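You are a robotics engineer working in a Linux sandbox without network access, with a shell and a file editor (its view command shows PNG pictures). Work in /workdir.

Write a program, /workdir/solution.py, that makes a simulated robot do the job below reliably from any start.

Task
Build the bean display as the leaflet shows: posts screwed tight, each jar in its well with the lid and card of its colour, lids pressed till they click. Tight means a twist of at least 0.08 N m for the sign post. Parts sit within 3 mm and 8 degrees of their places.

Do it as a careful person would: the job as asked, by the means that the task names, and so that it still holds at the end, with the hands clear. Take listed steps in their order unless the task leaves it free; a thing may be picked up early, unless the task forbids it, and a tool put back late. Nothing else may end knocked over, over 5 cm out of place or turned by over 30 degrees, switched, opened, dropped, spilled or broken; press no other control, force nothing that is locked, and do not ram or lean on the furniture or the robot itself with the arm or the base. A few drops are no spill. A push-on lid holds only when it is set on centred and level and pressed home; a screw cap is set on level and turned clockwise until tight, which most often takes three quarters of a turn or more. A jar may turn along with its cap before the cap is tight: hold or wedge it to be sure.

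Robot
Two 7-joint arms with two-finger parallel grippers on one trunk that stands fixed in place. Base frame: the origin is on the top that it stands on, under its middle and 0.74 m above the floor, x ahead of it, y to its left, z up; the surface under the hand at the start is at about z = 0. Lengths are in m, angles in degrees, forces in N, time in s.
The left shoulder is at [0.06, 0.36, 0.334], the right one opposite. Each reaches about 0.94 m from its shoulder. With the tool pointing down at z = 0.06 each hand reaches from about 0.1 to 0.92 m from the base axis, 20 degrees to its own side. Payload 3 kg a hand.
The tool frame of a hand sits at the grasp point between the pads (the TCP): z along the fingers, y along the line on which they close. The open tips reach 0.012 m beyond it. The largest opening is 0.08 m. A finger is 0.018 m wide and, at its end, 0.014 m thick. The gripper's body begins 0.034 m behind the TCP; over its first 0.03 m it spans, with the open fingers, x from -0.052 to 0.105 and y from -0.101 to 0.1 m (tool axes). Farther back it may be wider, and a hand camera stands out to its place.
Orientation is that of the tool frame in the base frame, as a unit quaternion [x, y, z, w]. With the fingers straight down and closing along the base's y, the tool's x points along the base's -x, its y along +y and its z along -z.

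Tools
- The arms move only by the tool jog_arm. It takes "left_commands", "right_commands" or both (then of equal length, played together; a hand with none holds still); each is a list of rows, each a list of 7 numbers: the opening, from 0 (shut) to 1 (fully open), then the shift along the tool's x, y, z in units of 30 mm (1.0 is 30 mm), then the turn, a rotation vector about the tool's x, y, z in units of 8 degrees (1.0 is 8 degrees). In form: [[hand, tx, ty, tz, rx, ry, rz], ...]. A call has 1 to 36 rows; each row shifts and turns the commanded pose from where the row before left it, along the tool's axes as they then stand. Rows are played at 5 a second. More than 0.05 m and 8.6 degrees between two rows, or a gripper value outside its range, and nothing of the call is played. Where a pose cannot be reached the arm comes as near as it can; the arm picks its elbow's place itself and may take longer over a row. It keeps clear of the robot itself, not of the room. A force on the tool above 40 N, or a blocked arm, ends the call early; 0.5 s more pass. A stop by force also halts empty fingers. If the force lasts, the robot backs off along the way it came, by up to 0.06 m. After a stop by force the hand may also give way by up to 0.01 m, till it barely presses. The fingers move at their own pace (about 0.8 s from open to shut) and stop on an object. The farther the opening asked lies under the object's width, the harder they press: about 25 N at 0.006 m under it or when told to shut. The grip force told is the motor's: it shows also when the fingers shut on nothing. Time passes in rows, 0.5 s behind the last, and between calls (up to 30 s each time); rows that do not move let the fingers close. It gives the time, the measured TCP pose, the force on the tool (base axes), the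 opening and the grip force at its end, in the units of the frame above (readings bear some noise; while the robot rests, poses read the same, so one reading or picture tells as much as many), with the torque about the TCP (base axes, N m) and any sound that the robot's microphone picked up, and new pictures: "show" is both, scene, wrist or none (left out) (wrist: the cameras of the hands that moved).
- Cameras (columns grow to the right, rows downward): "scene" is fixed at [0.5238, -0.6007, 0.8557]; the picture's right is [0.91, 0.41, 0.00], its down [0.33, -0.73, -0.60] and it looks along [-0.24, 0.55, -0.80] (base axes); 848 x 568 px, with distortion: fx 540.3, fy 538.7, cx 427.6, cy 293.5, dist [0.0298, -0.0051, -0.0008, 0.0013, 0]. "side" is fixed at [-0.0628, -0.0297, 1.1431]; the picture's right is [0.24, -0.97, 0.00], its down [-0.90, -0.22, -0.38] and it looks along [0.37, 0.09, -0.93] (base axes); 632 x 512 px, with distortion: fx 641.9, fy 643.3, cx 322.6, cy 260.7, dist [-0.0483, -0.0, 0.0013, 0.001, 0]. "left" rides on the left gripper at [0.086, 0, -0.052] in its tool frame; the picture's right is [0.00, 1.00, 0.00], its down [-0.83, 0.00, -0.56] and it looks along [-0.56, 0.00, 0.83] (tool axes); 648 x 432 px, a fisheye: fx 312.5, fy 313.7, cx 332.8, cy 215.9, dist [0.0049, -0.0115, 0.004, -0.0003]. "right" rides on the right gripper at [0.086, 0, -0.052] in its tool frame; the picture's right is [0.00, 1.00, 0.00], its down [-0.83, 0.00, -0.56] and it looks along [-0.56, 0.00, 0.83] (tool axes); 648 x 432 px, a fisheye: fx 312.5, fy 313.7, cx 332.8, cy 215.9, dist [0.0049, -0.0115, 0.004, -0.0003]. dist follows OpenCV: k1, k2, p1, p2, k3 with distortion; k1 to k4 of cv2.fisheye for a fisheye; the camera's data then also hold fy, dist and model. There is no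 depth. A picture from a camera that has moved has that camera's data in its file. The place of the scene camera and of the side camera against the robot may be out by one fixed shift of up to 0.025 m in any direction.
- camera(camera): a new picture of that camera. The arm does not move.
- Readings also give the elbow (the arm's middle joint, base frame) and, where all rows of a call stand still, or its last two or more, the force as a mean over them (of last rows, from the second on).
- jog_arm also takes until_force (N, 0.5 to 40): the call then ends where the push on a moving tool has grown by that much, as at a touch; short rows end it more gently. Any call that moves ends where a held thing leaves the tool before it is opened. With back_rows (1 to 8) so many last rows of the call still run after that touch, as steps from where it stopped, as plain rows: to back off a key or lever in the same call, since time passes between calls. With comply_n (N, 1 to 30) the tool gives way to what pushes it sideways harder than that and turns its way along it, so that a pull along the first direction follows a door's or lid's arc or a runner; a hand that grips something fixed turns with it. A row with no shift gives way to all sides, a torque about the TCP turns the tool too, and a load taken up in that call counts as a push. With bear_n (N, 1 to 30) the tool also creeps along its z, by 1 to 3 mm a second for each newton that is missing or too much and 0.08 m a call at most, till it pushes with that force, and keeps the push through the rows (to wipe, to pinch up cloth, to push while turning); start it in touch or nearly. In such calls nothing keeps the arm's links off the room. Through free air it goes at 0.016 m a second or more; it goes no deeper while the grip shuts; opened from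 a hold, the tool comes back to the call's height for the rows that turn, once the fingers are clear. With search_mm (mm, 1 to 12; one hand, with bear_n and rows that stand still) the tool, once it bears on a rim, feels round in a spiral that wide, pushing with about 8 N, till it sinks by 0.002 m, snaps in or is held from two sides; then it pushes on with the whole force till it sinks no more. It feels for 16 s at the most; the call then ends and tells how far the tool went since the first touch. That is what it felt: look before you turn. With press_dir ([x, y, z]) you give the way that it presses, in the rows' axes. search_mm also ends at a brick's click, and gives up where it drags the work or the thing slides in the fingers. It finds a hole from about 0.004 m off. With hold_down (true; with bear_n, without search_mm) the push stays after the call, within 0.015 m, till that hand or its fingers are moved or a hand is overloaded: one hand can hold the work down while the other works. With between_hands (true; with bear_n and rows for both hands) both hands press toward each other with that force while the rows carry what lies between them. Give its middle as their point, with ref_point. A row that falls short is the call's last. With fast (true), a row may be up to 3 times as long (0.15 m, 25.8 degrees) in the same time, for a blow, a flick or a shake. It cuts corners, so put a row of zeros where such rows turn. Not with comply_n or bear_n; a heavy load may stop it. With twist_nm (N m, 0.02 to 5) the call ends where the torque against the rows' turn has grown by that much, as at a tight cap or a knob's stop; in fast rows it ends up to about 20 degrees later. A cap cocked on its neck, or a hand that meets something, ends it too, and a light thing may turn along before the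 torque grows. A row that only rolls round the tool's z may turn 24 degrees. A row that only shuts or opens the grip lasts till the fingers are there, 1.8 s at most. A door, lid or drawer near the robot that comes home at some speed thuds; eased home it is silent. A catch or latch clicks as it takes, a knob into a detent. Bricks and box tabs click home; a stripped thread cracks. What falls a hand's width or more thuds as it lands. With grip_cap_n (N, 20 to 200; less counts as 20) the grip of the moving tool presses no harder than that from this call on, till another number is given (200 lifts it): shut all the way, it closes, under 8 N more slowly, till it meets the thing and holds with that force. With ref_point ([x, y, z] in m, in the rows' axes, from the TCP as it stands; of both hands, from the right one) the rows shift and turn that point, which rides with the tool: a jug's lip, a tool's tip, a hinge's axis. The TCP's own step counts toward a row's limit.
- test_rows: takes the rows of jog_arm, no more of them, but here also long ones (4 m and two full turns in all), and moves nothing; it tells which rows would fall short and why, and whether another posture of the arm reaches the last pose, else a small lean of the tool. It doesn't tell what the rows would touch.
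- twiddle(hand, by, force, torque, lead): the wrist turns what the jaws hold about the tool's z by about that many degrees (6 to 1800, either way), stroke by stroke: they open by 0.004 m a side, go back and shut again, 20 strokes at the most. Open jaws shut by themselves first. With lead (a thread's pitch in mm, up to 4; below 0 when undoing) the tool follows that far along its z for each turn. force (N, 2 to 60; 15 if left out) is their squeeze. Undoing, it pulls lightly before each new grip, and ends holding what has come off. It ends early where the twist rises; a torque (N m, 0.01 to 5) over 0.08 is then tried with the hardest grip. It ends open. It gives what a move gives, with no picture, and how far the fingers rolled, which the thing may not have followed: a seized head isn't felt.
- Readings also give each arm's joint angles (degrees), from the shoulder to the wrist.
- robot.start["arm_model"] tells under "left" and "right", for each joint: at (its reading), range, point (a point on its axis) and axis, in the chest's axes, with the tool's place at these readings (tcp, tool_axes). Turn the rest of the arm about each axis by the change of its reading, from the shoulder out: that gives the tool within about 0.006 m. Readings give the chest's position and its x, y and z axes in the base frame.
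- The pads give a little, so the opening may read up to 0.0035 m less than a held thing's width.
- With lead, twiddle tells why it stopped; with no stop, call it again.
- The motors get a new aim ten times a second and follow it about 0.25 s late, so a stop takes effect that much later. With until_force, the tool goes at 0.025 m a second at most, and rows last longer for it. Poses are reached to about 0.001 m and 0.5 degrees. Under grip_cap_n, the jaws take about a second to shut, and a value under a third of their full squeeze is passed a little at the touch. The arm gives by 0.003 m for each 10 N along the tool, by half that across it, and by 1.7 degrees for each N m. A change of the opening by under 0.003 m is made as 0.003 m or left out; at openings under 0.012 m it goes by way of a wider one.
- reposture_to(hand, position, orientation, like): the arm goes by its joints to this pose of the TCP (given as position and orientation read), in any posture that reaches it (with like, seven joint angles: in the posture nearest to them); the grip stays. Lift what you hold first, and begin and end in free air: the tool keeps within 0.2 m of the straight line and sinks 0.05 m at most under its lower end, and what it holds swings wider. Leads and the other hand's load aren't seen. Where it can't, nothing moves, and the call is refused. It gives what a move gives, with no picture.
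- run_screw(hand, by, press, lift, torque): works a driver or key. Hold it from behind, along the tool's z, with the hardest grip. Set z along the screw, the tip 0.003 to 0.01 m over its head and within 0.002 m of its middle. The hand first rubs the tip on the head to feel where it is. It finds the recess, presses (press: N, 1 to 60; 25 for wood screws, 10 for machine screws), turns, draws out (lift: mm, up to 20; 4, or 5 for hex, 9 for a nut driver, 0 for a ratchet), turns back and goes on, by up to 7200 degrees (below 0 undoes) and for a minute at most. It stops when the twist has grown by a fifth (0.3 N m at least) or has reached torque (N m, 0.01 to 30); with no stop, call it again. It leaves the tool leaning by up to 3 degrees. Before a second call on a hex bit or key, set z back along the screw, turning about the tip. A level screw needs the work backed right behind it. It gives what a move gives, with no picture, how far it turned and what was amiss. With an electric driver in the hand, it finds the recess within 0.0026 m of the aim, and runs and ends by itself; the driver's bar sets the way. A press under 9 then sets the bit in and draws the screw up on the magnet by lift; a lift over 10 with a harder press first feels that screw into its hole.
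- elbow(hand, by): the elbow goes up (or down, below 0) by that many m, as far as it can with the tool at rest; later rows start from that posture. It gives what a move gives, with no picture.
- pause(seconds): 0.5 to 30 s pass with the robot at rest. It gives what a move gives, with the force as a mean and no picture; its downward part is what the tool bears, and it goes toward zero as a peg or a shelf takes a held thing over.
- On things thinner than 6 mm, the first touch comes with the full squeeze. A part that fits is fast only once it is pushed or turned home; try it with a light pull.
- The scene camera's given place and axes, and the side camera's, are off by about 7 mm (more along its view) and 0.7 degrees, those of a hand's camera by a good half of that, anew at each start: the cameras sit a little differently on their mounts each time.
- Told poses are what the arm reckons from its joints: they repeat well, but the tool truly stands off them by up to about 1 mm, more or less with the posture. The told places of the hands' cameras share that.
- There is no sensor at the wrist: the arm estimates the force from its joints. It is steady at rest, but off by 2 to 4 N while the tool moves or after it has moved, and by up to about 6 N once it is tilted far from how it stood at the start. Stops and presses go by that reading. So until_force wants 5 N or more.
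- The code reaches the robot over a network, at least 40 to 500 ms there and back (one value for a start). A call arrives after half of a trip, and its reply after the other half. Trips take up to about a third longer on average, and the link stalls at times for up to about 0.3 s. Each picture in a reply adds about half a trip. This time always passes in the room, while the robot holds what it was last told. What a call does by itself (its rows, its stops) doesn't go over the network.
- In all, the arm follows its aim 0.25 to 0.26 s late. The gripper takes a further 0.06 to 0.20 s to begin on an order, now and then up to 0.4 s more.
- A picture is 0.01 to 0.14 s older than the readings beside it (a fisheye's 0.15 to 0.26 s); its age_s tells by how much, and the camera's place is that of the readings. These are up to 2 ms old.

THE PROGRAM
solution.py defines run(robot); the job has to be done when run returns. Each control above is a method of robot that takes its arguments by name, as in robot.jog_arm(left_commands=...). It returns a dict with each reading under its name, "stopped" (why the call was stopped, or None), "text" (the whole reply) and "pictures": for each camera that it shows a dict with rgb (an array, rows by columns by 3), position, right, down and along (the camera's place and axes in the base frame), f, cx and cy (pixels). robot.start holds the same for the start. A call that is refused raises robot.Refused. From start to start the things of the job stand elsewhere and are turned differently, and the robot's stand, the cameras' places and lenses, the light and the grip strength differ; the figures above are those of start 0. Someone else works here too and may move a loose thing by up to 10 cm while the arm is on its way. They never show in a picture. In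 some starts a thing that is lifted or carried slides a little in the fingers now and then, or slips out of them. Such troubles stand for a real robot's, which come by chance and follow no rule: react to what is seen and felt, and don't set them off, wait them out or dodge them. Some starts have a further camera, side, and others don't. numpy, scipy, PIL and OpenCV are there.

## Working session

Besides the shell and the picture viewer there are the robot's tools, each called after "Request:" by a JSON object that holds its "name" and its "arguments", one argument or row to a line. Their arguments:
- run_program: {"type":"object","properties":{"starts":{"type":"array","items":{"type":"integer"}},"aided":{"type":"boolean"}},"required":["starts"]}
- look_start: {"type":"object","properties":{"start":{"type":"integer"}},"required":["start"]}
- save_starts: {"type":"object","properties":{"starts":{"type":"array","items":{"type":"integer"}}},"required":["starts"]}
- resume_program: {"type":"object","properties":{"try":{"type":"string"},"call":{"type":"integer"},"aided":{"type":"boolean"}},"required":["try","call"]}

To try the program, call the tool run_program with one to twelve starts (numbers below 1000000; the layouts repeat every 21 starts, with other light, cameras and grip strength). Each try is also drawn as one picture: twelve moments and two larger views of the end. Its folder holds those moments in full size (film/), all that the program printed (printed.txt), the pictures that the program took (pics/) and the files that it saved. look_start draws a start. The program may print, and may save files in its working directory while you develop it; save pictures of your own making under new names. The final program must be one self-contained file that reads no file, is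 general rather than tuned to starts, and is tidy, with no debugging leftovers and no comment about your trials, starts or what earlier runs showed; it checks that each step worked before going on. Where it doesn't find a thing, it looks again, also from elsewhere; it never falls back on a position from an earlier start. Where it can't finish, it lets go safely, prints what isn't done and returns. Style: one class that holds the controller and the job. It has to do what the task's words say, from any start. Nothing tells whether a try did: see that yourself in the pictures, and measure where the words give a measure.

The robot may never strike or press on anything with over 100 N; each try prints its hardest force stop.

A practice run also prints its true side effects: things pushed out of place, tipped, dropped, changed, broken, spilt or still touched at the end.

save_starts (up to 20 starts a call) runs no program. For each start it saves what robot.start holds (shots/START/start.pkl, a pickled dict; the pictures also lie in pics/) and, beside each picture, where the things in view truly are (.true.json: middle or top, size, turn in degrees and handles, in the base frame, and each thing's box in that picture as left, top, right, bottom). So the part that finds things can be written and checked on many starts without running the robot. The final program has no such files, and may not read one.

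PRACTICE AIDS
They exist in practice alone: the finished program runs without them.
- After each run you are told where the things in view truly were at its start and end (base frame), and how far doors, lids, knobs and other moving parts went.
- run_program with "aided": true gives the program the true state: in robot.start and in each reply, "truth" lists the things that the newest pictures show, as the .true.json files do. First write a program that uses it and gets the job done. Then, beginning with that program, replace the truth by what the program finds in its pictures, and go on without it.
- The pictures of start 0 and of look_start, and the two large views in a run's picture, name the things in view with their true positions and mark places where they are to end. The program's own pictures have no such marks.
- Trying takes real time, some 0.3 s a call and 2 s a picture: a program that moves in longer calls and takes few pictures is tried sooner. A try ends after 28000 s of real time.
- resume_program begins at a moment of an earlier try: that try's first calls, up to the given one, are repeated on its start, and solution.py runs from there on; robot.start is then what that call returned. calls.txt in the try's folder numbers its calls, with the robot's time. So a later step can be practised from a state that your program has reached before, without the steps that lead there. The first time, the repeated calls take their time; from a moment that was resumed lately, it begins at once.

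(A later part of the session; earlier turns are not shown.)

```bash
cd /workdir && for s in 107 109 110; do echo "## $s"; grep -n "jog_arm\|reposture" runs/049_start$s/log.txt | grep -v FORCE | grep -v REFUSED | cut -c1-200 | head; done; ls runs/049_start109 | head -30; grep -n -i "force" runs/049_start109/calls.txt | grep -v "as much as" | cut -c1-260 | head -12
```

```text
## 107
104:   [291] jog_arm right stopped in row 11 (right hand): it sank and bears again, or is held from two sides [ 278.8 -272.    84.7] [ 0.4  1.3 -0.2]
119:   [330] jog_arm right stopped in row 11 (right hand): it sank and bears again, or is held from two sides [265.9 -26.9  84.4] [0.  0.5 2.1]
260:   [572] jog_arm right stopped in row 3 (right hand): the force on the tool passed its limit at 40 N (the readings are from after the stop) [ 251.7 -703.8   18.2] [1.2 0.5 1.5]
278:   [611] jog_arm right stopped in row 3 (right hand): the force on the tool passed its limit at 55 N (the readings are from after the stop) [ 128.  -705.4   18.1] [-0.4  1.3 -0.2]
## 109
105:   [309] jog_arm right stopped in row 12 (right hand): it sank and bears again, or is held from two sides [ 270.2 -191.8   84.4] [ 1.6 -1.3 -0.7]
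203:   [443] jog_arm right stopped in row 12 (right hand): it sank and bears again, or is held from two sides [ 219.2 -175.    58.2] [ 0.   1.6 -1.5]
253:   [559] jog_arm right stopped in row 7 (right hand): the force on the tool passed its limit at 40 N (the readings are from after the stop) [ 381.2 -639.9   18.4] [ 0.9  0.7 -0.5]
259:   [570] jog_arm right stopped in row 3 (right hand): the force on the tool passed its limit at 40 N (the readings are from after the stop) [ 383.5 -640.7   18.5] [-0.5  1.2 -0.5]
297:   [615] jog_arm right stopped in row 4 (right hand): the force on the tool passed its limit at 40 N (the readings are from after the stop) [ 317.1 -701.7   19. ] [0.4 1.5 2. ]
347:   [755] jog_arm right stopped in row 6 (right hand): the force on the tool passed its limit at 40 N (the readings are from after the stop) [ 442.4 -258.1   18.3] [ 0.8  0.5 -1.9]
359:   [788] jog_arm right stopped in row 4 (right hand): the force on the tool passed its limit at 40 N (the readings are from after the stop) [ 471.1 -413.1   16.8] [0.2 1.9 1.3]
433:   [1006] jog_arm left stopped in row 12 (left hand): it sank and bears again, or is held from two sides [ 307.6 -154.6  171.5] [-1.7 -1.1  0.8]
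## 110
51:   [143] jog_arm left stopped in row 11 (left hand): the held thing left the tool [266.8 244.3 112. ] [-1.4  0.6 -0.1]
136:   [299] jog_arm right stopped in row 3 (right hand): the force on the tool passed its limit at 52 N (the readings are from after the stop) [ 262.9 -102.9   81.4] [ 1.5 -1.2 -1.2]
calls.txt
ck_1014.pkl
ck_1042.pkl
ck_127.pkl
ck_158.pkl
ck_187.pkl
ck_225.pkl
ck_252.pkl
ck_287.pkl
ck_320.pkl
ck_353.pkl
ck_383.pkl
ck_404.pkl
ck_422.pkl
ck_452.pkl
ck_484.pkl
ck_502.pkl
ck_514.pkl
ck_525.pkl
ck_537.pkl
ck_549.pkl
ck_563.pkl
ck_582.pkl
ck_593.pkl
ck_605.pkl
ck_619.pkl
ck_643.pkl
ck_657.pkl
ck_67.pkl
ck_670.pkl
```

```bash
cd /workdir && cat dev/p6_handle.py
```

```text
    # ------------------------------------------------------------------------------- keeping track

    def screens(self, thing):
        """The solids that may hide a thing."""
        return self.bulks([thing]) + [piece for other in self.in_hands() if other is not thing
                                      for piece in bulk_of(other, 0.001)]

    def sight(self, views, thing, freedom, error):
        """A copy of a known thing, fitted to views in which it may be off by so much."""
        return fit(views, thing, freedom, error, self.screens(thing))

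    def sight_askew(self, views, thing, hand, site):
        """A copy of a thing over or in a site, under a hand, fitted though it may have slid and tipped.

        It counts as having done so only where the pictures speak against the pose that it should have.
        """
        solids, (tcp, axes) = self.screens(thing), self.pose(hand)
        pivot, play = (tcp, 0.2) if thing is self.held[hand] else (middle_of(thing), 1.5)
        lever = np.linalg.norm(OUTLINES[thing.kind].point @ thing.R.T + thing.p - pivot, axis=1).max()

        def fitted(guess, slack):
            freedom = pivoting(guess, pivot, 0.001 * np.vstack([axes.T, slack * UP]),
                               axes.T * [[play], [max(slack, play)], [play]])
            return fit(views, guess, freedom, 0.003 + 0.001 * slack, solids)

        plain = fitted(thing, 1)
        if (1 - plain.match) * plain.samples < 8:
            return plain
        tips = spin(axes[:, 1], min(np.degrees(0.011 / lever), 20) * np.arange(-3, 4))
        fits = [fitted(altered(thing, p=pivot + tip @ (thing.p - pivot) - slide * UP, R=tip @ thing.R), 5)
                for slide in SLIDES if thing.p[2] - slide > site.p[2] - 0.006 for tip in tips]
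        askew = fitted(max((seen for seen in fits if seen.p[2] > site.p[2] - 0.004), key=support, default=plain), 2)
        return askew if askew.match > plain.match + 0.08 and support(askew) > support(plain) + 4 else plain

    def displace(self, thing, p, R):
        """Puts a thing at a new pose, with what it sits on and all else that sits there or is to."""
        origin, turn, bottom = thing.p, spin(UP, heading(R) - heading(thing.R)), root(thing)
        for other in self.things + self.sites + self.berths:
            if root(other) is bottom:
                other.p, other.R = p + turn @ (other.p - origin), turn @ other.R

    def track_base(self, view):
        """Follows the base, which is loose; False if the view shows that it is not where it was."""
        seen = self.sight([view], self.base, free(0.0015, 0.0015, 0, 0, 0, 0.4), 0.003)
        if seen.match > 0.5 and seen.cover > 0.06:
            self.displace(self.base, seen.p, seen.R)
        return seen.match > 0.3 or seen.cover < 0.1

    def observe(self, hand, things):
        """Both hands' views of what is under one of them; none if the base is not where it was."""
        across, own = self.watch(hand, things), self.look(hand)
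        if not self.track_base(own):
            return []
        return [own, self.register(across)] if across else [own]

    def refind_base(self):
        """Finds the base anew, with all that stands on it, after it was moved."""
        p, R, views = self.base.p, self.base.R, []
        for hand in 2 * [hand for hand in HANDS if self.held[hand] is None]:
            view = self.look_at(hand, p + BASE_TOP * UP, 0.34, views)
            if view:
                views.append(view)
                rough = find_bar(views, "base", "wood", BASE_HALF, BASE_TOP)
                self.displace(self.base, rough.p, rough.R)
                seen = self.sight(views, self.base, sliding(self.base, 0.008), 0.014)
                if seen.match > 0.6 and seen.cover > 0.35:
                    return self.displace(self.base, seen.p, seen.R)
                self.displace(self.base, p, R)
        raise RuntimeError("the base was lost")

    def recognise(self, views, thing):
        """Whether the views show a thing where it was, in a free seat or anywhere else; notes its pose."""
        was, solids = altered(thing), self.bulks([thing])
        seats = [seat for seat in self.sites + self.berths if seat.kind == thing.kind and not self.standing_on(seat)]
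        for seat in [was, *seats]:
            settle(thing, seat)
            if self.confirms(views, thing) and certainty(thing) > 0.5:
                return True
        settle(thing, was)
        known = self.bulks([thing, self.base, *self.all_of("holder"), *self.all_of("rack")])

        def surest(poses):
            return max((seen for seen in poses if certainty(seen) > 0.5 and seen.cover > 1.2 and all(
                distance_to(body, middle_of(seen)) > 0 for body in known)), key=certainty, default=None)

        seen = surest(search(views, thing.kind, thing.colour, solids))
        if not seen or seen.match < 0.75:
            fallen = len(views) > 2 and surest(search_fallen(views, thing, solids, known))
            seen = fallen if not seen or len(views) < 3 or fallen and fallen.match > seen.match + 0.1 else seen
        seen = seen and right_way_up(views, seen, was, solids)
        if seen and thing.host is not None and root(thing) is not self.base and lean(seen.R) < 1:
            self.displace(thing, seen.p, seen.R)
        elif seen:
            settle(thing, seen)
        return bool(seen)

    def relocate(self, thing):
        """Finds a thing anew, first round where it was, and then whatever it may have knocked aside."""
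        middle = middle_of(thing) if thing.host else thing.p * [1, 1, 0] + 0.03 * UP
        hands = sorted(HANDS, key=lambda hand: np.linalg.norm(self.pose(hand)[0] - middle))
        for distances in ((0.26, 0.33, 0.3), (0.36, 0.22, 0.28)):
            views = []
            close = ([self.look_at(hand, middle, distance, views)] for hand in hands for distance in distances)
            for more in itertools.chain(close, self.sweep()):
                views += [view for view in more if view]
                if len(views) > 1 and any(more) and self.recognise(views[-8:], thing):
                    return self.review(views[-8:], thing)
        raise RuntimeError(f"a {thing.kind} was lost")

    def review(self, views, found):
        """Looks for the other loose parts where the views show that they no longer stand."""
        for thing in self.things:
            if thing.kind in STEPS and thing is not found and root(thing) is not self.base:
                seen = self.sight(views, thing, sliding(thing, 0.002), 0.003)
                if seen.match < 0.4 and seen.cover > 1.2:
                    self.recognise(views, thing)

    def confirms(self, views, thing):
        """Whether the views show a thing about where it is thought to be; if so, its place is brought up to date."""
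        seen = self.sight(views, thing, sliding(thing, 0.003), 0.005)
        if seen.match > 0.45 and seen.cover > 0.15:
            thing.p, thing.R = seen.p, seen.R
        thing.match, thing.cover = seen.match, seen.cover
        return seen.match > 0.45 and seen.cover > 0.15

    def holds(self, hand, kind):
        """Whether a thing is still between the shut fingers, if only by a narrower part."""
        return self.width(hand) > 0.8 * HANDLING[kind].width - 0.002

    def sight_load(self, hand, views, site):
        """Measures how a held thing sits between the fingers; returns by how much it had moved in them."""
        thing, (tcp, axes) = self.held[hand], self.pose(hand)
        seen, before = self.sight_askew(views, thing, hand, site), thing.grip
        if seen.match > 0.4:
            thing.grip = altered(before, p=(seen.p - tcp) @ axes, R=axes.T @ seen.R)
        self.in_hands()
        return apart(thing.grip, before)

    # ----------------------------------------------------------------------- taking and letting go

    def descend(self, thing, stance):
        """Goes down from above a thing to its grip; back up, and False, if something is in the way."""
        hand, (p, R) = stance.hand, tool_at(thing, stance.grip, stance.turn)
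        if not self.move(hand, p + 0.03 * UP, R, step=0.012, until_force=10)["stopped"]:
            self.move(hand, p, R, step=0.004, until_force=9)
        arrived = np.linalg.norm(self.pose(hand)[0] - p) < 0.003
        if not arrived:
            self.rise(hand, thing.kind)
        return arrived

    def scoop(self, card, stance):
        """Brings a finger under a card that juts out, so far that it just misses the table as it shuts."""
        if not self.descend(tipped_up(card), stance):
            return False
        p, R = self.pose(stance.hand)
        tips = p + np.array([[0.009, 0, 0.012], [-0.009, 0, 0.012]]) @ R.T
        shift = (self.table.edge - 0.003 - max(tips[:, 0] - tips[:, 2] * R[0, 1] / R[2, 1])) * EX
        self.move(stance.hand, self.aim[stance.hand][0] + shift, step=0.004, until_force=9)
        card.p = tipped_up(card).p + shift
        return True

    def reach(self, thing, stance):
        """Brings the open fingers round a thing; False if it isn't there or they don't get there."""
        hand, self.stance = stance.hand, stance
        self.set_opening(hand, max(stance.grip.width + stance.play, NARROWEST))
        if self.travel(hand, stance.above):
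            views = [self.look(hand)]
            if not self.confirms(views, thing):
                views += filter(None, [self.watch(hand, [thing])])
                if not self.confirms(views, thing) and thing.cover > 0.3:
                    return False
            if self.scoop(thing, stance) if stance.play == SCOOP_PLAY else self.descend(thing, stance):
                return True
        self.balked[hand].append(stance.above)
        return False

    def take(self, thing, stance):
        """Grips the thing between the fingers and lifts it; False if it was not caught."""
        hand, opening = stance.hand, self.opening[stance.hand]
        self.set_opening(hand, 0, rows=2)
        if abs(self.width(hand) - stance.grip.width + 0.0005) < 0.0025:
            tcp, axes = self.pose(hand)
            thing.grip = altered(stance.grip, p=np.where(EY, stance.grip.p, (thing.p - tcp) @ axes))
            thing.origin = altered(thing, origin=None)
            self.held[hand], thing.sunk, thing.host = thing, 0.0, None
        else:
            self.set_opening(hand, opening)
        self.rise(hand, thing.kind)
        return self.held[hand] is not None

    def rise(self, hand, kind):
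        steps = [0.004] * 5 + [(HANDLING[kind].depth + RISE - 0.02) / 6] * 6
        self.jog(hand, [(step * UP @ self.aim[hand][1], np.zeros(3)) for step in steps])

    def let_go(self, hand):
        thing = self.held[hand]
        self.in_hands()
        self.held[hand] = None
        self.set_opening(hand, max(thing.grip.width + RELEASE_PLAY, NARROWEST), rows=2)
        self.rise(hand, thing.kind)

    # ------------------------------------------------------------------------------------- seating

    def pressing(self, hand, force):
        return {"bear_n": force, "press_dir": (-UP @ self.pose(hand)[1]).tolist()}

    def ease_off(self, hand):
        for _ in range(2):
            self.jog(hand, [(GIVE * max(self.push(hand)[2], 0) * UP @ self.pose(hand)[1], np.zeros(3))])
            self.aim[hand] = self.pose(hand)

    def bear(self, hand, force, **options):
        """Presses straight down and takes the load off again; returns the height that the tool sank to."""
        self.stand(hand, 12, **self.pressing(hand, force), **options)
        height = self.pose(hand)[0][2]
        self.ease_off(hand)
        return height

    def take_aim(self, hand, site, planned):
        """Brings the held thing over a site; returns the tool's pose that seats it, or None."""
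        thing, how = self.held[hand], HANDLING[site.kind]
        for _ in range(4):
            stances = self.putting_stances(hand, site, [thing.grip], self.solids())
            stances += [planned] if planned and apart(thing.grip, planned.grip) < SLID else []
            stances = stances or self.putting_stances(hand, altered(site, p=site.p + how.short * UP), [thing.grip],
                                                      self.solids())
            if not stances or not self.holds(hand, thing.kind):
                break
            stance = self.stance = stances[0]
            if not self.travel(hand, stance.above):
                self.balked[hand].append(stance.above)
                continue
            p, R = tool_at(site, thing.grip, stance.turn)
            self.move(hand, p + (how.depth + HOVER) * UP, R, step=0.012, until_force=10)
            views = self.observe(hand, [*self.in_hands(), site])
            if not self.holds(hand, thing.kind):
                break
            if views and self.sight_load(hand, views, site) < SLID:
                return tool_at(self.centred(site, views), thing.grip, stance.turn)
            self.rise(hand, thing.kind)
            if not views:
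                self.refind_base()
        return None

    def centred(self, site, views):
        """A site as it lies on its jar or its pin, which have some play."""
        if site.host is None or site.host.kind not in ("jar", "post"):
            return site
        host = site.host.thing
        shown = altered(host, kind="pin") if host.kind == "post" else host
        seen = fit(views, shown, sliding(host, 0.001), 0.003, self.screens(host))
        return altered(site, p=np.r_[(seen if seen.match > 0.5 and seen.cover > 0.3 else host).p[:2], site.p[2]])

    def lower(self, hand, site, p, R):
        """Lowers the held thing into its seat, feeling round where it is caught; whether it got in."""
        how = HANDLING[site.kind]
        end = p + CARD_SLIDE * UP if site.kind == "card" else p - 0.002 * UP
        enough = max(end[2], p[2]) + how.short
        for peck in PECKS if site.kind == "post" else PECKS[:1]:
            aside = midway([site], R[:, 1])[1] @ peck
            self.move(hand, p + aside + (how.depth + 0.003) * UP, R, step=0.004, until_force=12)
            if not self.holds(hand, site.kind):
                return False
            touched = self.move(hand, end + aside, R, step=0.0015, until_force=7)["stopped"]
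            height = self.pose(hand)[0][2]
            if height < enough or not touched or not self.holds(hand, site.kind):
                break
        if height > enough and touched and site.kind != "post" and site.host and self.holds(hand, site.kind):
            height = self.bear(hand, 8, search_mm=3)
            if site.kind == "card" and height < end[2]:
                self.move(hand, np.r_[self.aim[hand][0][:2], end[2]], step=0.003)
        return height < enough and self.holds(hand, site.kind)

    def seen_in(self, hand, site):
        """Whether the pictures, too, have the held thing in its seat."""
        views = self.observe(hand, [*self.in_hands(), site])
        if views:
            self.sight_load(hand, views, site)
        return is_in(self.held[hand], site)

    def screw(self, hand):
        """Turns the post between the fingers until it is tight; whether it is."""
        self.give_way(self.mate(hand), self.joints(hand))
        start, rolled, tight = self.pose(hand)[0], 0.0, False
        for force, torque in ((20, 1.2), (20, 1.2), (60, 1.05), (60, 1.05)):
            reply = self.call("twiddle", hand=hand, by=1.25 * THREAD_TURN - min(rolled, THREAD_TURN), force=force,
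                              torque=torque * TIGHT, lead=THREAD_PITCH)
            self.aim[hand], self.opening[hand] = self.pose(hand), self.width(hand)
            rolled += reply.get("fingers rolled", 0)
            tight = "torque asked" in str(reply["stopped"])
            if tight and rolled > 0.9 * THREAD_TURN:
                break
            self.move(hand, np.r_[start[:2], self.aim[hand][0][2]])
        if tight:
            self.call("twiddle", hand=hand, by=40, force=20, torque=1.6 * TIGHT)
            self.aim[hand], self.opening[hand] = self.pose(hand), self.width(hand)
        return tight

    def snapped(self):
        return "snap" in self.heard or "click" in self.heard

    def click(self, hand):
        """Presses the held lid harder and harder until it is heard to snap on; whether it was."""
        for force in CLICK_FORCES:
            self.bear(hand, force)
            if self.snapped():
                return True
        return False

    def press_home(self, hand, card):
        """Pushes a card down with the shut fingertips, as near its middle as they can get; whether it is home."""
        self.set_opening(hand, 0)
        R = self.aim[hand][1]
        tip = R @ [-0.009 * np.sign(R[2, 0].round(1)), 0, 0.012]
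        shifts = np.array([0, 1, -1, 2, -2, 3, -3, 4, -4]) * 0.006
        goals = card.p + 2 * CARD_HALF[2] * UP - tip + shifts[:, None] * card.R[:, 1]
        gaps = np.min([self.hand_gap(self.load_balls(hand), goals + rise * UP, np.tile(R, (len(goals), 1, 1)),
                                     self.solids([card])) for rise in (0, 0.015, 0.03, 0.05)], 0)
        goal = goals[np.argmax(np.minimum(gaps, 0.003) - 0.01 * np.abs(shifts))]
        self.move(hand, np.r_[goal[:2], self.aim[hand][0][2]], until_force=10)
        self.move(hand, goal + 0.016 * UP, step=0.012, until_force=10)
        touched = self.move(hand, goal - 0.004 * UP, step=0.0012, until_force=6)["stopped"]
        height = self.pose(hand)[0][2]
        if touched and height > goal[2] + 0.002:
            height = self.bear(hand, 14)
        self.rise(hand, "card")
        return bool(touched) and height < goal[2] + 0.0025

    def put(self, hand, site, planned=None):
        """Seats the held thing on a site, makes it fast where that is its place, and lets go."""
        thing, self.heard = self.held[hand], ""
        final = any(site is other for other in self.sites)
        for _ in range(4):
            aim = self.take_aim(hand, site, planned)
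            if aim is None:
                return False
            seated = self.lower(hand, site, *aim) and self.seen_in(hand, site)
            if final and site.kind == "lid":
                seated = self.snapped() or seated and self.click(hand)
            if seated:
                if final and site.kind == "post" and apart(thing.grip, grips_for("post")[0]) < SLID:
                    site.tight = self.screw(hand)
                self.let_go(hand)
                settle(thing, site)
                thing.parked = not final and thing.kind == "post" and site.host is not None
                return True
            self.rise(hand, site.kind)
        self.balked[hand].append(self.stance.above)
        return False
```

```bash
cd /workdir && sed -n 122,142p runs/049_start110/log.txt | cut -c1-210; echo; sed -n 292,303p runs/049_start110/calls.txt | cut -c1-330; echo; for n in 558 559 560 569 570 571 614 615 616 754 755 756 787 788 789; do sed -n "${n}p" runs/049_start109/calls.txt | cut -c1-260; done
```

```text
      #55 seen_in v2 m1.00 c1.50 d[-0.1 -0.3  0.6] r0.0 lean0.4 TRUE[1.4 0.7 0.4] t0
      #57 finish v2 m0.97 c1.56 d[-0.1  0.5 -0.8] r0.7 lean0.7 TRUE[1.3 0.9 0.8] t0
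-- ckpt 243 == red jar [114.5 105.3   0. ] -> [259.9 -20.4  14. ] right pitch 0 grip [ 0.  0. 43.] cost 1.9 t=740 cpu=128
      #58 confirms red jar m1.00 c1.00 d[-0.7  1.3  0. ] r[0. 0. 0.]
      #60 take_aim v2 m0.91 c1.75 d[-0.3 -0.3 -1. ] r0.3 lean0.5 TRUE[-0.6 -0.   1.2] t0
   [269] lower True off [ 0.3  0.2 -1. ] F [-0.4 -0.7  3.4] w 0.0509
      #62 seen_in v2 m1.00 c1.00 d[ 0.2 -0.3 -0.1] r0.2 lean0.2 TRUE[-0.7  0.8  1.1] t0
      #64 finish v2 m0.98 c1.50 d[ 0.2  0.1 -1.1] r0.3 lean0.3 TRUE[-0.5  0.3  1.1] t0
-- ckpt 275 == green jar [238.7  90.8   0. ] -> [ 261.2 -104.4   14. ] right pitch 0 grip [ 0.  0. 43.] cost 1.5 t=833 cpu=160
      #65 confirms green jar m1.00 c1.00 d[-0.1  0.9  0. ] r[0. 0. 0.]
      #67 track_base base m0.62 c0.34 d[-0.2 -0.5  0. ] r[ 0.    0.   -0.12]
      #67 take_aim v2 m0.96 c1.78 d[-0.1 -0.7 -0.5] r0.2 lean0.3 TRUE[-0.3 -0.1  1. ] t0
   [297] jog_arm right stopped in row 7 (right hand): FORCE [ 263.1 -103.8   83.9] [ 1.7 -0.1 -2.4]
   [298] jog_arm right stopped in row 3 (right hand): FORCE [ 262.2 -103.8   82.4] [ 3.4 -0.9 -1. ]
   [299] jog_arm right stopped in row 3 (right hand): the force on the tool passed its limit at 52 N (the readings are from after the stop) [ 262.9 -102.9   81.4] [ 1.5 -1.2 -1.2]
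       {'clock': 880.2, 'stops so far': '1, the hardest at 52 N'}
   [301] bear 8 {'search_mm': 3} sank -1.0 went [ 0.7  0.9 -1. ] F [ 0.9 -1.3 -1.5]
   [301] lower False off [ 1.2  0.9 23.5] F [ 0.9 -1.3 -1.5] w 0.0448
      #69 track_base base m0.61 c0.33 d[ 0.  -0.1  0. ] r[ 0.    0.   -0.01]
      #69 take_aim v2 m0.88 c2.00 d[ -1.8  -1.  -24.5] r0.7 lean0.9 TRUE[-0.6  0.2  1.7] t1
      #71 take_aim v2 m0.87 c2.00 d[ 0.  -0.1  0.2] r0.3 lean0.2 TRUE[-0.6  0.2  0.9] t1

292 869.0 s reposture_to
293 871.0 s reposture_to
294 873.0 s reposture_to
295 874.1 s jog_arm
296 875.4 s jog_arm
297 877.7 s jog_arm
298 879.0 s jog_arm
299 880.2 s jog_arm
300 881.1 s jog_arm
301 882.0 s jog_arm
302 885.7 s jog_arm
303 887.0 s reposture_to

558 1356.4 s jog_arm
559 1358.3 s jog_arm
560 1359.0 s jog_arm
569 1377.0 s jog_arm
570 1378.0 s jog_arm
571 1380.8 s jog_arm
614 1468.7 s jog_arm
615 1469.9 s jog_arm
616 1470.7 s jog_arm
754 1724.4 s jog_arm
755 1726.0 s jog_arm
756 1726.7 s jog_arm
787 1788.2 s jog_arm
788 1789.4 s jog_arm
789 1790.2 s jog_arm
```

```bash
cd /workdir && for s in 107 109; do echo "## $s"; grep -n "stroke\|passed its limit\|rubbed\|SCOOP\|SHOVE" runs/049_start$s/log.txt | sed 's/(the readings are from after the stop)//; s/jog_arm right stopped in//; s/(right hand): the force on the tool//' | cut -c1-170 | head -70; done
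```

```text
## 107
33:       {'clock': 288.9, 'fingers rolled': 990.0, 'strokes': 7}
35:       {'clock': 310.9, 'fingers rolled': 64.0, 'strokes': 3}
37:       {'clock': 322.9, 'fingers rolled': 8.0, 'strokes': 2}
46:       {'clock': 462.6, 'fingers rolled': 1037.0, 'strokes': 8}
48:       {'clock': 473.8, 'fingers rolled': 2.0, 'strokes': 2}
231:-- ckpt 517 SHOVE from [ 408.7 -474.5    2. ] 20.0 tilt 0.0 TRUE[ 0.3 -0.5 -0. ]
232:  stroke right pitch 15 78 of 78 by [-446.9 -227.6    0. ] turn 160.0 cost -74.4 [ -5.  12.   1. 152. 110.  -3.  80.]
235:  [548] rubbed tcp [ 321.2 -687.2   18.1] F [-1.1  1.7  0.7] w 0.0162 grip 0.2
257:-- ckpt 558 SHOVE from [ 323.3 -688.5    2. ] 135.0 tilt 0.0 TRUE[ 0.7 -0.5 -0. ]
258:  stroke right pitch 15 42 of 42 by [-366.4  -12.5    0. ] turn 45.0 cost -42.2 [-17.  18. -34. 142.  31.  40.  12.]
260:   [572]  row 3  passed its limit at 40 N  [ 251.7 -703.8   18.2] [1.2 0.5 1.5]
261:  [572] rubbed tcp [ 251.7 -703.8   18.2] F [1.2 0.5 1.5] w 0.0162 grip 0.1
263:-- ckpt 576 SHOVE from [ 249.1 -701.4    2. ] 171.0 tilt 0.0 TRUE[-0.1 -0.6 -0. ]
264:  stroke right pitch 0 30 of 30 by [-293.    -1.3    0. ] turn 9.0 cost -29.5 [-20.  12. -35. 156.  25.  16. 116.]
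267:  [588] rubbed tcp [ 146.3 -702.6   16.1] F [-1.   1.4 -2.1] w 0.0162 grip 0.0
269:-- ckpt 592 SHOVE from [ 143.4 -702.1    2. ] 180.0 tilt 0.0 TRUE[ 0.6 -0.9 -0. ]
270:  stroke right pitch 0 19 of 19 by [-187.4   -1.     0. ] turn 0.0 cost -19.0 [ -28.    8.  -42.  163.   24.   12. -123.]
273:  [600] rubbed tcp [ 136.  -702.3   16. ] F [-0.5  0.8  1.7] w 0.0162 grip 0.0
275:-- ckpt 604 SHOVE from [ 130.2 -703.5    2. ] 179.0 tilt 0.0 TRUE[-0.2 -0.5 -0. ]
276:  stroke right pitch 15 17 of 17 by [-174.2    0.4    0. ] turn 1.0 cost -17.2 [-60.   6. -16. 158. -27.  26. -36.]
278:   [611]  row 3  passed its limit at 55 N  [ 128.  -705.4   18.1] [-0.4  1.3 -0.2]
279:  [611] rubbed tcp [ 128.  -705.4   18.1] F [-0.4  1.3 -0.2] w 0.0162 grip 0.1
281:-- ckpt 615 SHOVE from [ 125.4 -704.2    2. ] 180.0 tilt 0.0 TRUE[ 0.6 -0.8 -0. ]
282:  stroke right pitch 15 17 of 17 by [-169.4    1.1    0. ] turn 0.0 cost -16.8 [ -82.    7.    2.  155.    4.   33. -174.]
285:  [625] rubbed tcp [  77.1 -704.2   18.3] F [-0.3  1.1 -1.3] w 0.0162 grip 0.0
287:-- ckpt 629 SHOVE from [  74.6 -704.3    2. ] 180.0 tilt 0.0 TRUE[ 0.4 -0.7 -0. ]
288:  stroke right pitch 28 12 of 12 by [-118.6    1.2    0. ] turn 0.0 cost -12.0 [  5.  41. -71. 152.  32.  42. -69.]
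291:  [638] rubbed tcp [  43.4 -703.7   18.9] F [1.4 1.1 2.4] w 0.0162 grip 0.0
293:-- ckpt 642 SHOVE from [  38.9 -703.8    2. ] -180.0 tilt 0.0 TRUE[ 0.1 -0.2 -0. ]
294:  stroke right pitch 15 12 of 12 by [-122.9    0.7    0. ] turn -0.0 cost -11.4 [-81.   4.  -9. 162.  57.  18.  50.]
297:  [653] rubbed tcp [ -15.8 -703.5   18.1] F [ 0.4  0.4 -1.5] w 0.0162 grip 0.0
299:-- ckpt 657 SHOVE from [ -21.3 -703.6    2. ] 180.0 tilt 0.0 TRUE[ 0.3 -0.4 -0. ]
300:  stroke right pitch 0 6 of 6 by [-62.7   0.5   0. ] turn 0.0 cost -5.6 [-11.  40. -75. 157.  76.  40. 116.]
303:  [666] rubbed tcp [ -34.8 -703.4   16.3] F [ 0.4  1.5 -0.2] w 0.0162 grip 0.1
305:-- ckpt 670 SHOVE from [ -38.  -703.9    2. ] 180.0 tilt 0.0 TRUE[ 0.  -1.1 -0. ]
306:  stroke right pitch 0 5 of 5 by [-46.    0.8   0. ] turn 0.0 cost -4.8 [-86.   6. -17. 163.   9.  12. 113.]
308:  [682] rubbed tcp [ -80.4 -703.3   16.1] F [3.4 2.1 9.7] w 0.0162 grip 0.0
313:SCOOP from [ -84.8 -702.5    2. ] -180.0 TRUE[ 0.8 -0.5 -0. ]
320:-- ckpt 715 SHOVE from [ 359.8 -263.6   47.8] 15.0 tilt 0.0 TRUE[ 0.2  0.6 -0.8]
321:  stroke right pitch 28 56 of 98 by [ -27.9 -409.2    0. ] turn 126.0 cost -52.0 [-62.  -2.  77. 153.  10.  55.   6.]
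323:  [728] rubbed tcp [ 398.4 -303.7   47.4] F [ 0.1 -0.1 -1.3] w 0.0162 grip 0.0
342:-- ckpt 739 SHOVE from [ 391.2 -271.5   16.4] -1.0 tilt 48.0 TRUE[-0.2  0.5  0.6]
343:  stroke left pitch 15 1 of 100 by [  9.8 -12.1   0. ] turn -0.0 cost -1.5 [55. 51.  6. 77.  9. 61. 54.]
345:  [749] rubbed tcp [ 391.6 -271.3   24.9] F [-1.1 -0.9  2.7] w 0.0158 grip 0.0
364:-- ckpt 760 SHOVE from [ 390.8 -271.8   10.9] -2.0 tilt 18.0 TRUE[ 0.2 -0.2 -1.9]
382:    ckpt(s);print('SHOVE from',mm(middle_of(card)),bearing(card.R).round(),'tilt',np.degrees(np.arccos(min(1,abs(card.R[2,0])))).round(),s.tr(card));super().shove(car
385:    stance = self.stroke(face, *self.course_to_edge(face.p, 180 - bearing(card.R) % 360, solids), solids)
386:  File "solution.py", line 2319, in stroke
387:    st=super().stroke(face,shifts,*a);p,R=st.p[-1],st.R[-1];p0,R0=tool_at(face,st.grip,st.turn)
388:  File "solution.py", line 1927, in stroke
## 109
34:       {'clock': 268.4, 'fingers rolled': 1036.0, 'strokes': 8}
36:       {'clock': 280.2, 'fingers rolled': 2.0, 'strokes': 2}
45:       {'clock': 397.3, 'fingers rolled': 950.0, 'strokes': 6}
47:       {'clock': 421.7, 'fingers rolled': 115.0, 'strokes': 3}
49:       {'clock': 432.7, 'fingers rolled': 2.0, 'strokes': 2}
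220:-- ckpt 484 SHOVE from [ 386.7 -437.9    2. ] 91.0 tilt 0.0 TRUE[ 0.3 -1.1 -0. ]
221:  stroke right pitch 15 73 of 73 by [-428.7 -260.8    0. ] turn 89.0 cost -72.1 [-38.   4.  23. 162.  36.  22.  41.]
224:  [498] rubbed tcp [ 426.8 -480.1   18.6] F [-0.7  0.1  0.6] w 0.0164 grip 0.0
226:-- ckpt 502 SHOVE from [ 426.3 -478.3    2. ] 90.0 tilt 0.0 TRUE[ 0.7  0.3 -0. ]
227:  stroke right pitch 0 69 of 69 by [-468.4 -220.4    0. ] turn 90.0 cost -66.8 [ 40.  15. -50. 156.  40.  18.  13.]
230:  [510] rubbed tcp [ 434.9 -489.3   16.5] F [1.5 0.4 3.4] w 0.0164 grip 0.2
232:-- ckpt 514 SHOVE from [ 434.3 -488.2    2. ] 90.0 tilt 0.0 TRUE[ 0.7 -0.8 -0. ]
233:  stroke right pitch 0 68 of 68 by [-476.3 -210.5    0. ] turn 90.0 cost -64.7 [ 39.  17. -50. 154.  41.  20. 116.]
236:  [521] rubbed tcp [ 454.5 -525.7   16.6] F [-0.5  0.7  0.1] w 0.0164 grip 0.1
238:-- ckpt 525 SHOVE from [ 454.  -525.6    2. ] 90.0 tilt 0.0 TRUE[ 1.  -0.4 -0. ]
239:  stroke right pitch 0 64 of 64 by [-496.  -173.1    0. ] turn 90.0 cost -60.8 [-23.  13.  -0. 150.   0.  17. -53.]
242:  [533] rubbed tcp [ 445.  -556.6   16.5] F [-0.6  0.6  0.8] w 0.0164 grip 0.0
244:-- ckpt 537 SHOVE from [ 445.  -555.5    2. ] 90.0 tilt 0.0 TRUE[-0.  -1.5 -0. ]
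245:  stroke right pitch 15 61 of 61 by [-487.  -143.2    0. ] turn 90.0 cost -57.1 [-40.  25.  27. 134. 117. -20.  87.]
248:  [545] rubbed tcp [ 431.  -577.5   18.6] F [0.6 2.2 0. ] w 0.0164 grip 0.0
250:-- ckpt 549 SHOVE from [ 429.9 -576.3    2. ] 90.0 tilt 0.0 TRUE[ 3.1 -1.7 -0. ]
251:  stroke right pitch 15 59 of 59 by [-472.  -122.4    0. ] turn 90.0 cost -54.9 [-45.  24.  28. 136. 116. -19. -94.]
253:   [559]  row 7  passed its limit at 40 N  [ 381.2 -639.9   18.4] [ 0.9  0.7 -0.5]
254:  [559] rubbed tcp [ 381.2 -639.9   18.4] F [ 0.9  0.7 -0.5] w 0.0164 grip 0.0
256:-- ckpt 563 SHOVE from [ 383.9 -637.     2. ] 91.0 tilt 0.0 TRUE[ 1.1 -0.  -0. ]
257:  stroke right pitch 15 54 of 54 by [-426.   -61.8    0. ] turn 89.0 cost -50.1 [ -70.   14.   28.  151.   33.   14. -105.]
259:   [570]  row 3  passed its limit at 40 N  [ 383.5 -640.7   18.5] [-0.5  1.2 -0.5]
260:  [572] rubbed tcp [ 348.3 -681.5   14.5] F [-1.9  2.8  9.7] w 0.0161 grip 0.0
282:-- ckpt 582 SHOVE from [ 381.9 -638.9    2. ] 91.0 tilt 0.0 TRUE[ 0.1 -1.1 -0. ]
283:  stroke right pitch 15 53 of 53 by [-423.9  -59.8    0. ] turn 89.0 cost -46.4 [-75.  15.  35. 155.  34.   2. 105.]
286:  [589] rubbed tcp [ 379.4 -643.3   18.3] F [0.4 1.  3.5] w 0.0164 grip 0.1
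288:-- ckpt 593 SHOVE from [ 379.6 -639.6    2. ] 91.0 tilt 0.0 TRUE[ 2.4 -0.4 -0. ]
289:  stroke right pitch 15 53 of 53 by [-421.7  -59.1    0. ] turn 89.0 cost -45.7 [-11.  17. -17. 150.  76.  -0. -57.]
292:  [601] rubbed tcp [ 343.4 -676.9   18.7] F [ 0.8  0.8 -0.4] w 0.0164 grip 0.6
294:-- ckpt 605 SHOVE from [ 341.6 -674.2    2. ] 91.0 tilt 0.0 TRUE[ 1.4 -0.8 -0. ]
295:  stroke right pitch 28 49 of 49 by [-383.6  -24.6    0. ] turn 89.0 cost -44.2 [-10.  18. -29. 143. 145.   8.  45.]
297:   [615]  row 4  passed its limit at 40 N  [ 317.1 -701.7   19. ] [0.4 1.5 2. ]
298:  [615] rubbed tcp [ 317.1 -701.7   19. ] F [0.4 1.5 2. ] w 0.0164 grip 0.1
300:-- ckpt 619 SHOVE from [ 317.1 -698.2    2. ] 123.0 tilt 0.0 TRUE[ 2.9 -0.8 -0. ]
301:  stroke right pitch 28 43 of 43 by [-360.7   -1.     0. ] turn 57.0 cost -39.1 [-55.  21.   2. 130.   3.  56.   4.]
304:  [639] rubbed tcp [ 114.7 -700.6   19.1] F [-0.7  1.3 -1.1] w 0.0164 grip 0.1
306:-- ckpt 643 SHOVE from [ 111.  -699.2    2. ] 171.0 tilt 0.0 TRUE[-1.  -0.8 -0. ]
307:  stroke right pitch 0 17 of 17 by [-155.9   -2.1    0. ] turn 9.0 cost -16.5 [ -32.    6.  -43.  165.   22.   12. -126.]
310:  [653] rubbed tcp [  52.1 -701.9   16.7] F [0.5 0.8 5.7] w 0.0164 grip 1.2
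312:-- ckpt 657 SHOVE from [  50.8 -703.6    2. ] 179.0 tilt 0.0 TRUE[ 0.2 -1.4 -0. ]
313:  stroke right pitch 0 10 of 10 by [-95.8   2.    0. ] turn 1.0 cost -10.0 [-40.   7. -45. 165.  24.  12. 102.]
316:  [666] rubbed tcp [  33.8 -703.    16.9] F [ 0.8 -0.1  3.5] w 0.0164 grip 0.0
318:-- ckpt 670 SHOVE from [  30.9 -702.3    2. ] 179.0 tilt 0.0 TRUE[ 1.1 -0.7 -0. ]
319:  stroke right pitch 15 12 of 12 by [-115.9    0.6    0. ] turn 1.0 cost -11.7 [ -93.    6.   -1.  156.   -2.   33. -182.]
322:  [681] rubbed tcp [ -37.7 -701.8   18.6] F [-1.1  1.9 -0.5] w 0.0164 grip 0.0
324:-- ckpt 685 SHOVE from [ -41.2 -700.8    2. ] -180.0 tilt 0.0 TRUE[ 0.2 -0.2 -0. ]
325:  stroke right pitch 0 4 of 4 by [-43.8  -0.9   0. ] turn -0.0 cost -4.3 [-46.  10. -51. 162.  34.  14.   5.]
328:  [693] rubbed tcp [ -73.4 -701.6   16.7] F [0.1 1.6 2.8] w 0.0164 grip 0.5
330:-- ckpt 697 SHOVE from [ -78.2 -702.2    2. ] -180.0 tilt 0.0 TRUE[ 0.2  0.2 -0. ]
331:  stroke right pitch 0 1 of 1 by [-6.8  0.5  0. ] turn -0.0 cost -1.7 [-112.    7.   -0.  161.   -0.   12.  -37.]
333:  [705] rubbed tcp [ -82.3 -702.4   16.5] F [1.3 1.1 9.4] w 0.0161 grip 0.1
337:SCOOP from [ -86.4 -700.6    2. ] 180.0 TRUE[ 1.4 -0.4 -0. ]
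344:-- ckpt 738 SHOVE from [ 418.8 -164.2    2. ] 160.0 tilt 0.0 TRUE[ 1.2 -1.8 -0. ]
345:  stroke right pitch 15 92 of 92 by [-463.6 -537.     0. ] turn 20.0 cost -80.5 [-39.  28.  59. 145. -26.  36.  57.]
347:   [755]  row 6  passed its limit at 40 N  [ 442.4 -258.1   18.3] [ 0.8  0.5 -1.9]
348:  [755] rubbed tcp [ 442.4 -258.1   18.3] F [ 0.8  0.5 -1.9] w 0.0161 grip 0.0
350:-- ckpt 759 SHOVE from [ 439.9 -256.1    2. ] 161.0 tilt 0.0 TRUE[ 1.1 -0.9 -0. ]
351:  stroke right pitch 15 83 of 83 by [-484.7 -445.1    0. ] turn 19.0 cost -65.2 [ 29.  23.   1. 134. 139. -20.  99.]
354:  [769] rubbed tcp [ 445.2 -282.2   18.8] F [0.6 1.2 0.6] w 0.0161 grip 0.0
356:-- ckpt 773 SHOVE from [ 444.1 -284.5    2. ] 161.0 tilt 0.0 TRUE[ 2.9  0.5 -0. ]
357:  stroke right pitch 0 74 of 80 by [-429.  -416.7    0. ] turn 19.0 cost -61.8 [ 69.  17. -50. 154.  41.  19. -48.]
359:   [788]  row 4  passed its limit at 40 N  [ 471.1 -413.1   16.8] [0.2 1.9 1.3]
360:  [788] rubbed tcp [ 471.1 -413.1   16.8] F [0.2 1.9 1.3] w 0.0161 grip 0.2
362:-- ckpt 792 SHOVE from [ 469.5 -410.5    2. ] 160.0 tilt 0.0 TRUE[ 0.5 -0.5 -0. ]
363:  stroke right pitch 28 67 of 67 by [-514.4 -290.7    0. ] turn 20.0 cost -57.0 [ -59.   31.   49.  132.  -23.   59. -156.]
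```

```bash
cd /workdir && for s in 110 111 106; do echo "## $s"; awk '/TEST DROP/{f=1} f' runs/049_start$s/log.txt | grep -v "confirms .* m0\.[0-3]\|track_base\|take_aim\|seen_in\|review\|^  File\|^    " | sed 's/(the readings are from after the stop)//; s/jog_arm right stopped in//; s/(right hand)://' | cut -c1-160 | head -42; done
```

```text
## 110
   TEST DROP green card hop [ 270.3 -304.4  394.8]
   [498] heard thud, thud
   TRAVEL FAILED left () [  13.   14.   56.  143.  -22.   31. -182.] from [  40.   35.   49.   71.  -25.   84. -188.] mate [ 19. -35.   0.  95.   0.  85.  -0.]
   STOW
   RELOCATE green card
   FOUND [  17.  -207.9    8.5] lean 88.0 0.0
   CARRY_OUT FAILED
-- ckpt 508 == red card [ 327.9 -490.2    5. ] -> [208.9 -21.   14. ] right pitch -15 grip [ -0. -22.  44.] cost 6.1 t=1336 cpu=250
   TEST DROP red card hop [ 379.2 -250.9  185.5]
   [523] heard thud
   TRAVEL FAILED right () [ 45. -10.  29. 168.  57.  10. -71.] from [   1.  -23.   16.  167.   36.   36. -103.] mate [-19. -20.  -0.  70.  -0.  85.   0.]
   STOW
   RELOCATE red card
   FOUND [   1.2 -118.9   28. ] lean 90.0 0.0
   CARRY_OUT FAILED
-- ckpt 531 == blue card [ 383.7 -491.5    5. ] -> [ 209.9 -189.    14. ] right pitch 30 grip [ 0. 22. 44.] cost 5.8 t=1414 cpu=273
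   [553] lower True off [ 0.3 -0.4  7.7] F [ 1.2 -2.1 -1.2] w 0.0034
-- ckpt 559 == yellow card [ 385.4 -411.5    5. ] -> [ 211.8 -272.8   14. ] left pitch 15 grip [ 0. 22. 44.] cost 6.7 t=1489 cpu=279
   [584] lower True off [0.3 0.1 7. ] F [-0.2 -0.6  3.3] w 0.0034
-- ckpt 590 SHOVE from [ 286.3 -511.7    9.3] 87.0 tilt 17.0 TRUE[0.7 1.7 0.7]
  stroke right pitch 28 44 of 44 by [-325.2 -181.9    0. ] turn 93.0 cost -41.3 [-46.   2.   8. 161.  14.  45.   9.]
   [599]  row 8  FORCE [ 289.1 -513.9   34.3] [-0.7  0.1  2.4]
-- ckpt 601 SHOVE from [ 287.8 -510.3    9.3] 88.0 tilt 17.0 TRUE[-0.8  0.3  0.7]
  stroke right pitch 28 42 of 44 by [-306.7 -183.3    0. ] turn 92.0 cost -38.7 [-39.   2.   3. 160.   6.  46.   4.]
   [606]  row 8  FORCE [ 288.3 -513.9   32.8] [-1.3  0.3 -0.1]
-- ckpt 608 SHOVE from [ 287.9 -510.4    9.3] 90.0 tilt 17.0 TRUE[-0.9  0.4  0.7]
  stroke right pitch 28 43 of 44 by [-316.9 -183.2    0. ] turn 90.0 cost -39.5 [-39.   2.   3. 160.   6.  46.   4.]
   [613]  row 8  FORCE [ 288.  -513.8   32.8] [-0.8  0.9  1. ]
-- ckpt 615 SHOVE from [ 287.8 -510.5    9.3] 89.0 tilt 17.0 TRUE[-0.8 -0.5  0.7]
  stroke right pitch 28 43 of 44 by [-316.8 -183.1    0. ] turn 91.0 cost -39.4 [-39.   2.   3. 160.   6.  46.   4.]
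   [620]  row 8  FORCE [ 288.1 -514.    32.8] [-0.1 -0.7  1.1]
-- ckpt 622 SHOVE from [ 287.8 -510.6    9.3] 89.0 tilt 17.0 TRUE[-0.8 -0.4  0.7]
  stroke right pitch 28 43 of 44 by [-316.8 -183.     0. ] turn 91.0 cost -39.5 [-39.   2.   3. 160.   6.  46.   4.]
   [627]  row 8  FORCE [ 287.7 -513.8   32.7] [-0.1 -0.2 -0.9]
-- ckpt 629 SHOVE from [ 287.9 -510.8    9.3] 90.0 tilt 17.0 TRUE[-0.9 -0.2  0.7]
  stroke right pitch 28 43 of 44 by [-316.9 -182.8    0. ] turn 90.0 cost -39.5 [-39.   2.   3. 160.   6.  46.   4.]
   [634]  row 8  FORCE [ 288.  -514.3   32.7] [0.3 0.8 0.4]
-- ckpt 636 SHOVE from [ 287.6 -510.6    9.3] 89.0 tilt 17.0 TRUE[-0.6 -0.4  0.7]
  stroke right pitch 28 43 of 44 by [-316.5 -183.     0. ] turn 91.0 cost -39.5 [-39.   2.   3. 160.   6.  46.   4.]
   [641]  row 8  FORCE [ 287.8 -513.6   32.5] [-0.6  0.1 -2.2]
-- ckpt 643 SHOVE from [ 287.8 -510.8    9.3] 90.0 tilt 17.0 TRUE[-0.8 -0.2  0.7]
  stroke right pitch 28 43 of 44 by [-316.8 -182.8    0. ] turn 90.0 cost -39.5 [-39.   2.   3. 160.   6.  46.   4.]
## 111
   TEST DROP green card hop [ 352.1 -333.   320.9]
   [399] heard thud
   TRAVEL FAILED left () [  14.   15.   54.  141.  -23.   32. -180.] from [  46.   47.   39.   58.  -27.   83. -197.] mate [ 19. -35.   0.  95.   0.  85.  -0.]
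   STOW
   RELOCATE green card
   FOUND [  -0.8 -111.2   53.6] lean 144.0 0.0
   CARRY_OUT FAILED
-- ckpt 408 == red card [ 291.  -500.4    5. ] -> [212.8 -28.   14. ] right pitch -15 grip [ -0. -22.  44.] cost 7.2 t=1211 cpu=194
   TEST DROP red card hop [ 355.9 -413.4  149.6]
   TRAVEL FAILED right () [ 39. -11.  35. 168.  61.  13. -77.] from [ -39.  -21.   29.  170.   40.   39. -132.] mate [-19. -20.  -1.  70.  -1.  85.   0.]
   STOW
   RELOCATE red card
   FOUND [ 5.  11.5 44.2] lean 113.0 0.0
   CARRY_OUT FAILED
-- ckpt 431 == blue card [ 346.6 -505.2    5. ] -> [ 220.4 -195.8   14. ] right pitch 30 grip [ 0. 22. 44.] cost 5.9 t=1290 cpu=235
   [453] lower True off [0.2 0.2 7. ] F [ 1.8 -2.   2. ] w 0.0032
-- ckpt 459 == yellow card [ 353.6 -425.5    5. ] -> [ 224.2 -278.9   14. ] left pitch -15 grip [ -0. -22.  49.] cost 5.5 t=1383 cpu=239
   [482] lower True off [-0.  -0.4  6.5] F [-2.7 -0.9  3.9] w 0.0032
Traceback (most recent call last):
RuntimeError: no way was found to seat each card
## 106
   TEST DROP green card hop [ 326.9 -352.7  178.7]
   [408] heard thud
   TRAVEL FAILED left () [   5.    9.   64.  148.  -17.   29. -187.] from [  47.   55.   37.   66.  -32.   69. -186.] mate [ -0. -35.   0.  95.   0.  85.  -0.]
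   STOW
   RELOCATE green card
   FOUND [-35.7  70.5  33.8] lean 136.0 0.0
   CARRY_OUT FAILED
-- ckpt 416 == red card [ 326.9 -455.2    5. ] -> [206.1   6.2  14.1] right pitch -15 grip [ -0. -22.  44.] cost 6.3 t=1059 cpu=158
   TEST DROP red card hop [ 374.7 -365.2  148.9]
   TRAVEL FAILED right () [ 66.  -6.   8. 166.  44.   7. -59.] from [ -14.  -17.   12.  169.   32.   34. -122.] mate [ 40. -20.   0.  70.  -0.  85.   0.]
   STOW
   RELOCATE red card
   FOUND [-22.1 -19.2  20. ] lean 90.0 0.21
   CARRY_OUT FAILED
-- ckpt 435 == blue card [ 382.5 -455.2    5. ] -> [ 206.4 -161.8   14.1] right pitch 30 grip [ 0. 22. 44.] cost 5.6 t=1125 cpu=201
   [453] lower True off [0.1 0.5 7.2] F [0.7 3.9 0.7] w 0.0032
-- ckpt 459 == yellow card [ 382.8 -375.2    5. ] -> [ 206.6 -245.3   14.1] left pitch -15 grip [ -0. -22.  44.] cost 4.9 t=1200 cpu=208
   [483] lower True off [-0.2 -0.4  7.1] F [-1.8  0.1  0.7] w 0.0032
-- ckpt 489 SHOVE from [ 335.6 -379.    20. ] -136.0 tilt 0.0 TRUE[ 0.4  1.  -2. ]
  stroke right pitch 15 17 of 50 by [ -97.8 -173.4    0. ] turn -0.0 cost -12.2 [ -33.   11.    5.  155. -133.  -20.   48.]
  [505] rubbed tcp [ 260.3 -460.4   17.2] F [ 1.3  1.1 -0.4] w 0.0163 grip 0.1
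   RELOCATE red card
   FOUND [26.8 29.6 -4.2] lean 101.0 0.0
-- ckpt 520 SHOVE from [ 284.6 -432.1   11.4] -136.0 tilt 15.0 TRUE[ 0.4  0.1 -0.4]
  stroke right pitch 15 15 of 45 by [ -76.8 -150.2    0. ] turn -0.0 cost -12.1 [ -24.   17.   26.  151.  143.  -30. -188.]
   [529] SHORT right by [-0.2  0.6 -4.3] [0.13 0.12 0.4 ] at [ 249.8 -469.7   28.9] q [ -13.    23.4   12.   158.7  119.4  -17.8 -165.9] | []
  [530] rubbed tcp [ 249.4 -470.2   15.9] F [0.8 0.7 0.8] w 0.0163 grip 0.0
   RELOCATE red card
   FOUND [28.7 34.5  4.6] lean 112.0 0.0
-- ckpt 544 SHOVE from [ 276.1 -436.    11.7] -138.0 tilt 22.0 TRUE[-0.1  0.  -1.7]
  stroke right pitch 0 23 of 45 by [-148.1 -226.2    0. ] turn -0.0 cost -18.3 [-55.  10.  44. 156. 156. -18.  87.]
  [552] rubbed tcp [ 277.9 -434.7   16.2] F [1.  1.3 3.6] w 0.0163 grip 0.1
   RELOCATE red card
   FOUND [-2.7  0.9  0. ] lean 112.0 0.84
-- ckpt 562 SHOVE from [ 273.9 -436.    11.7] -137.0 tilt 22.0 TRUE[ 1.1  0.  -9.7]
  stroke right pitch 15 15 of 45 by [ -65.9 -146.2    0. ] turn -0.0 cost -12.0 [-30.  17.  33. 154. 139. -30.  -4.]
   RELOCATE red card
   FOUND [-0.   0.1  0. ] lean 112.0 0.63
-- ckpt 575 SHOVE from [ 274.  -436.1   11.7] -137.0 tilt 22.0 TRUE[ 1.   0.1 -9.7]
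  stroke right pitch 15 15 of 45 by [ -66.  -146.2    0. ] turn -0.0 cost -12.0 [-30.  17.  33. 154. 139. -30.  -4.]
   RELOCATE red card
   FOUND [-0.3 -0.1  0. ] lean 112.0 0.62
```

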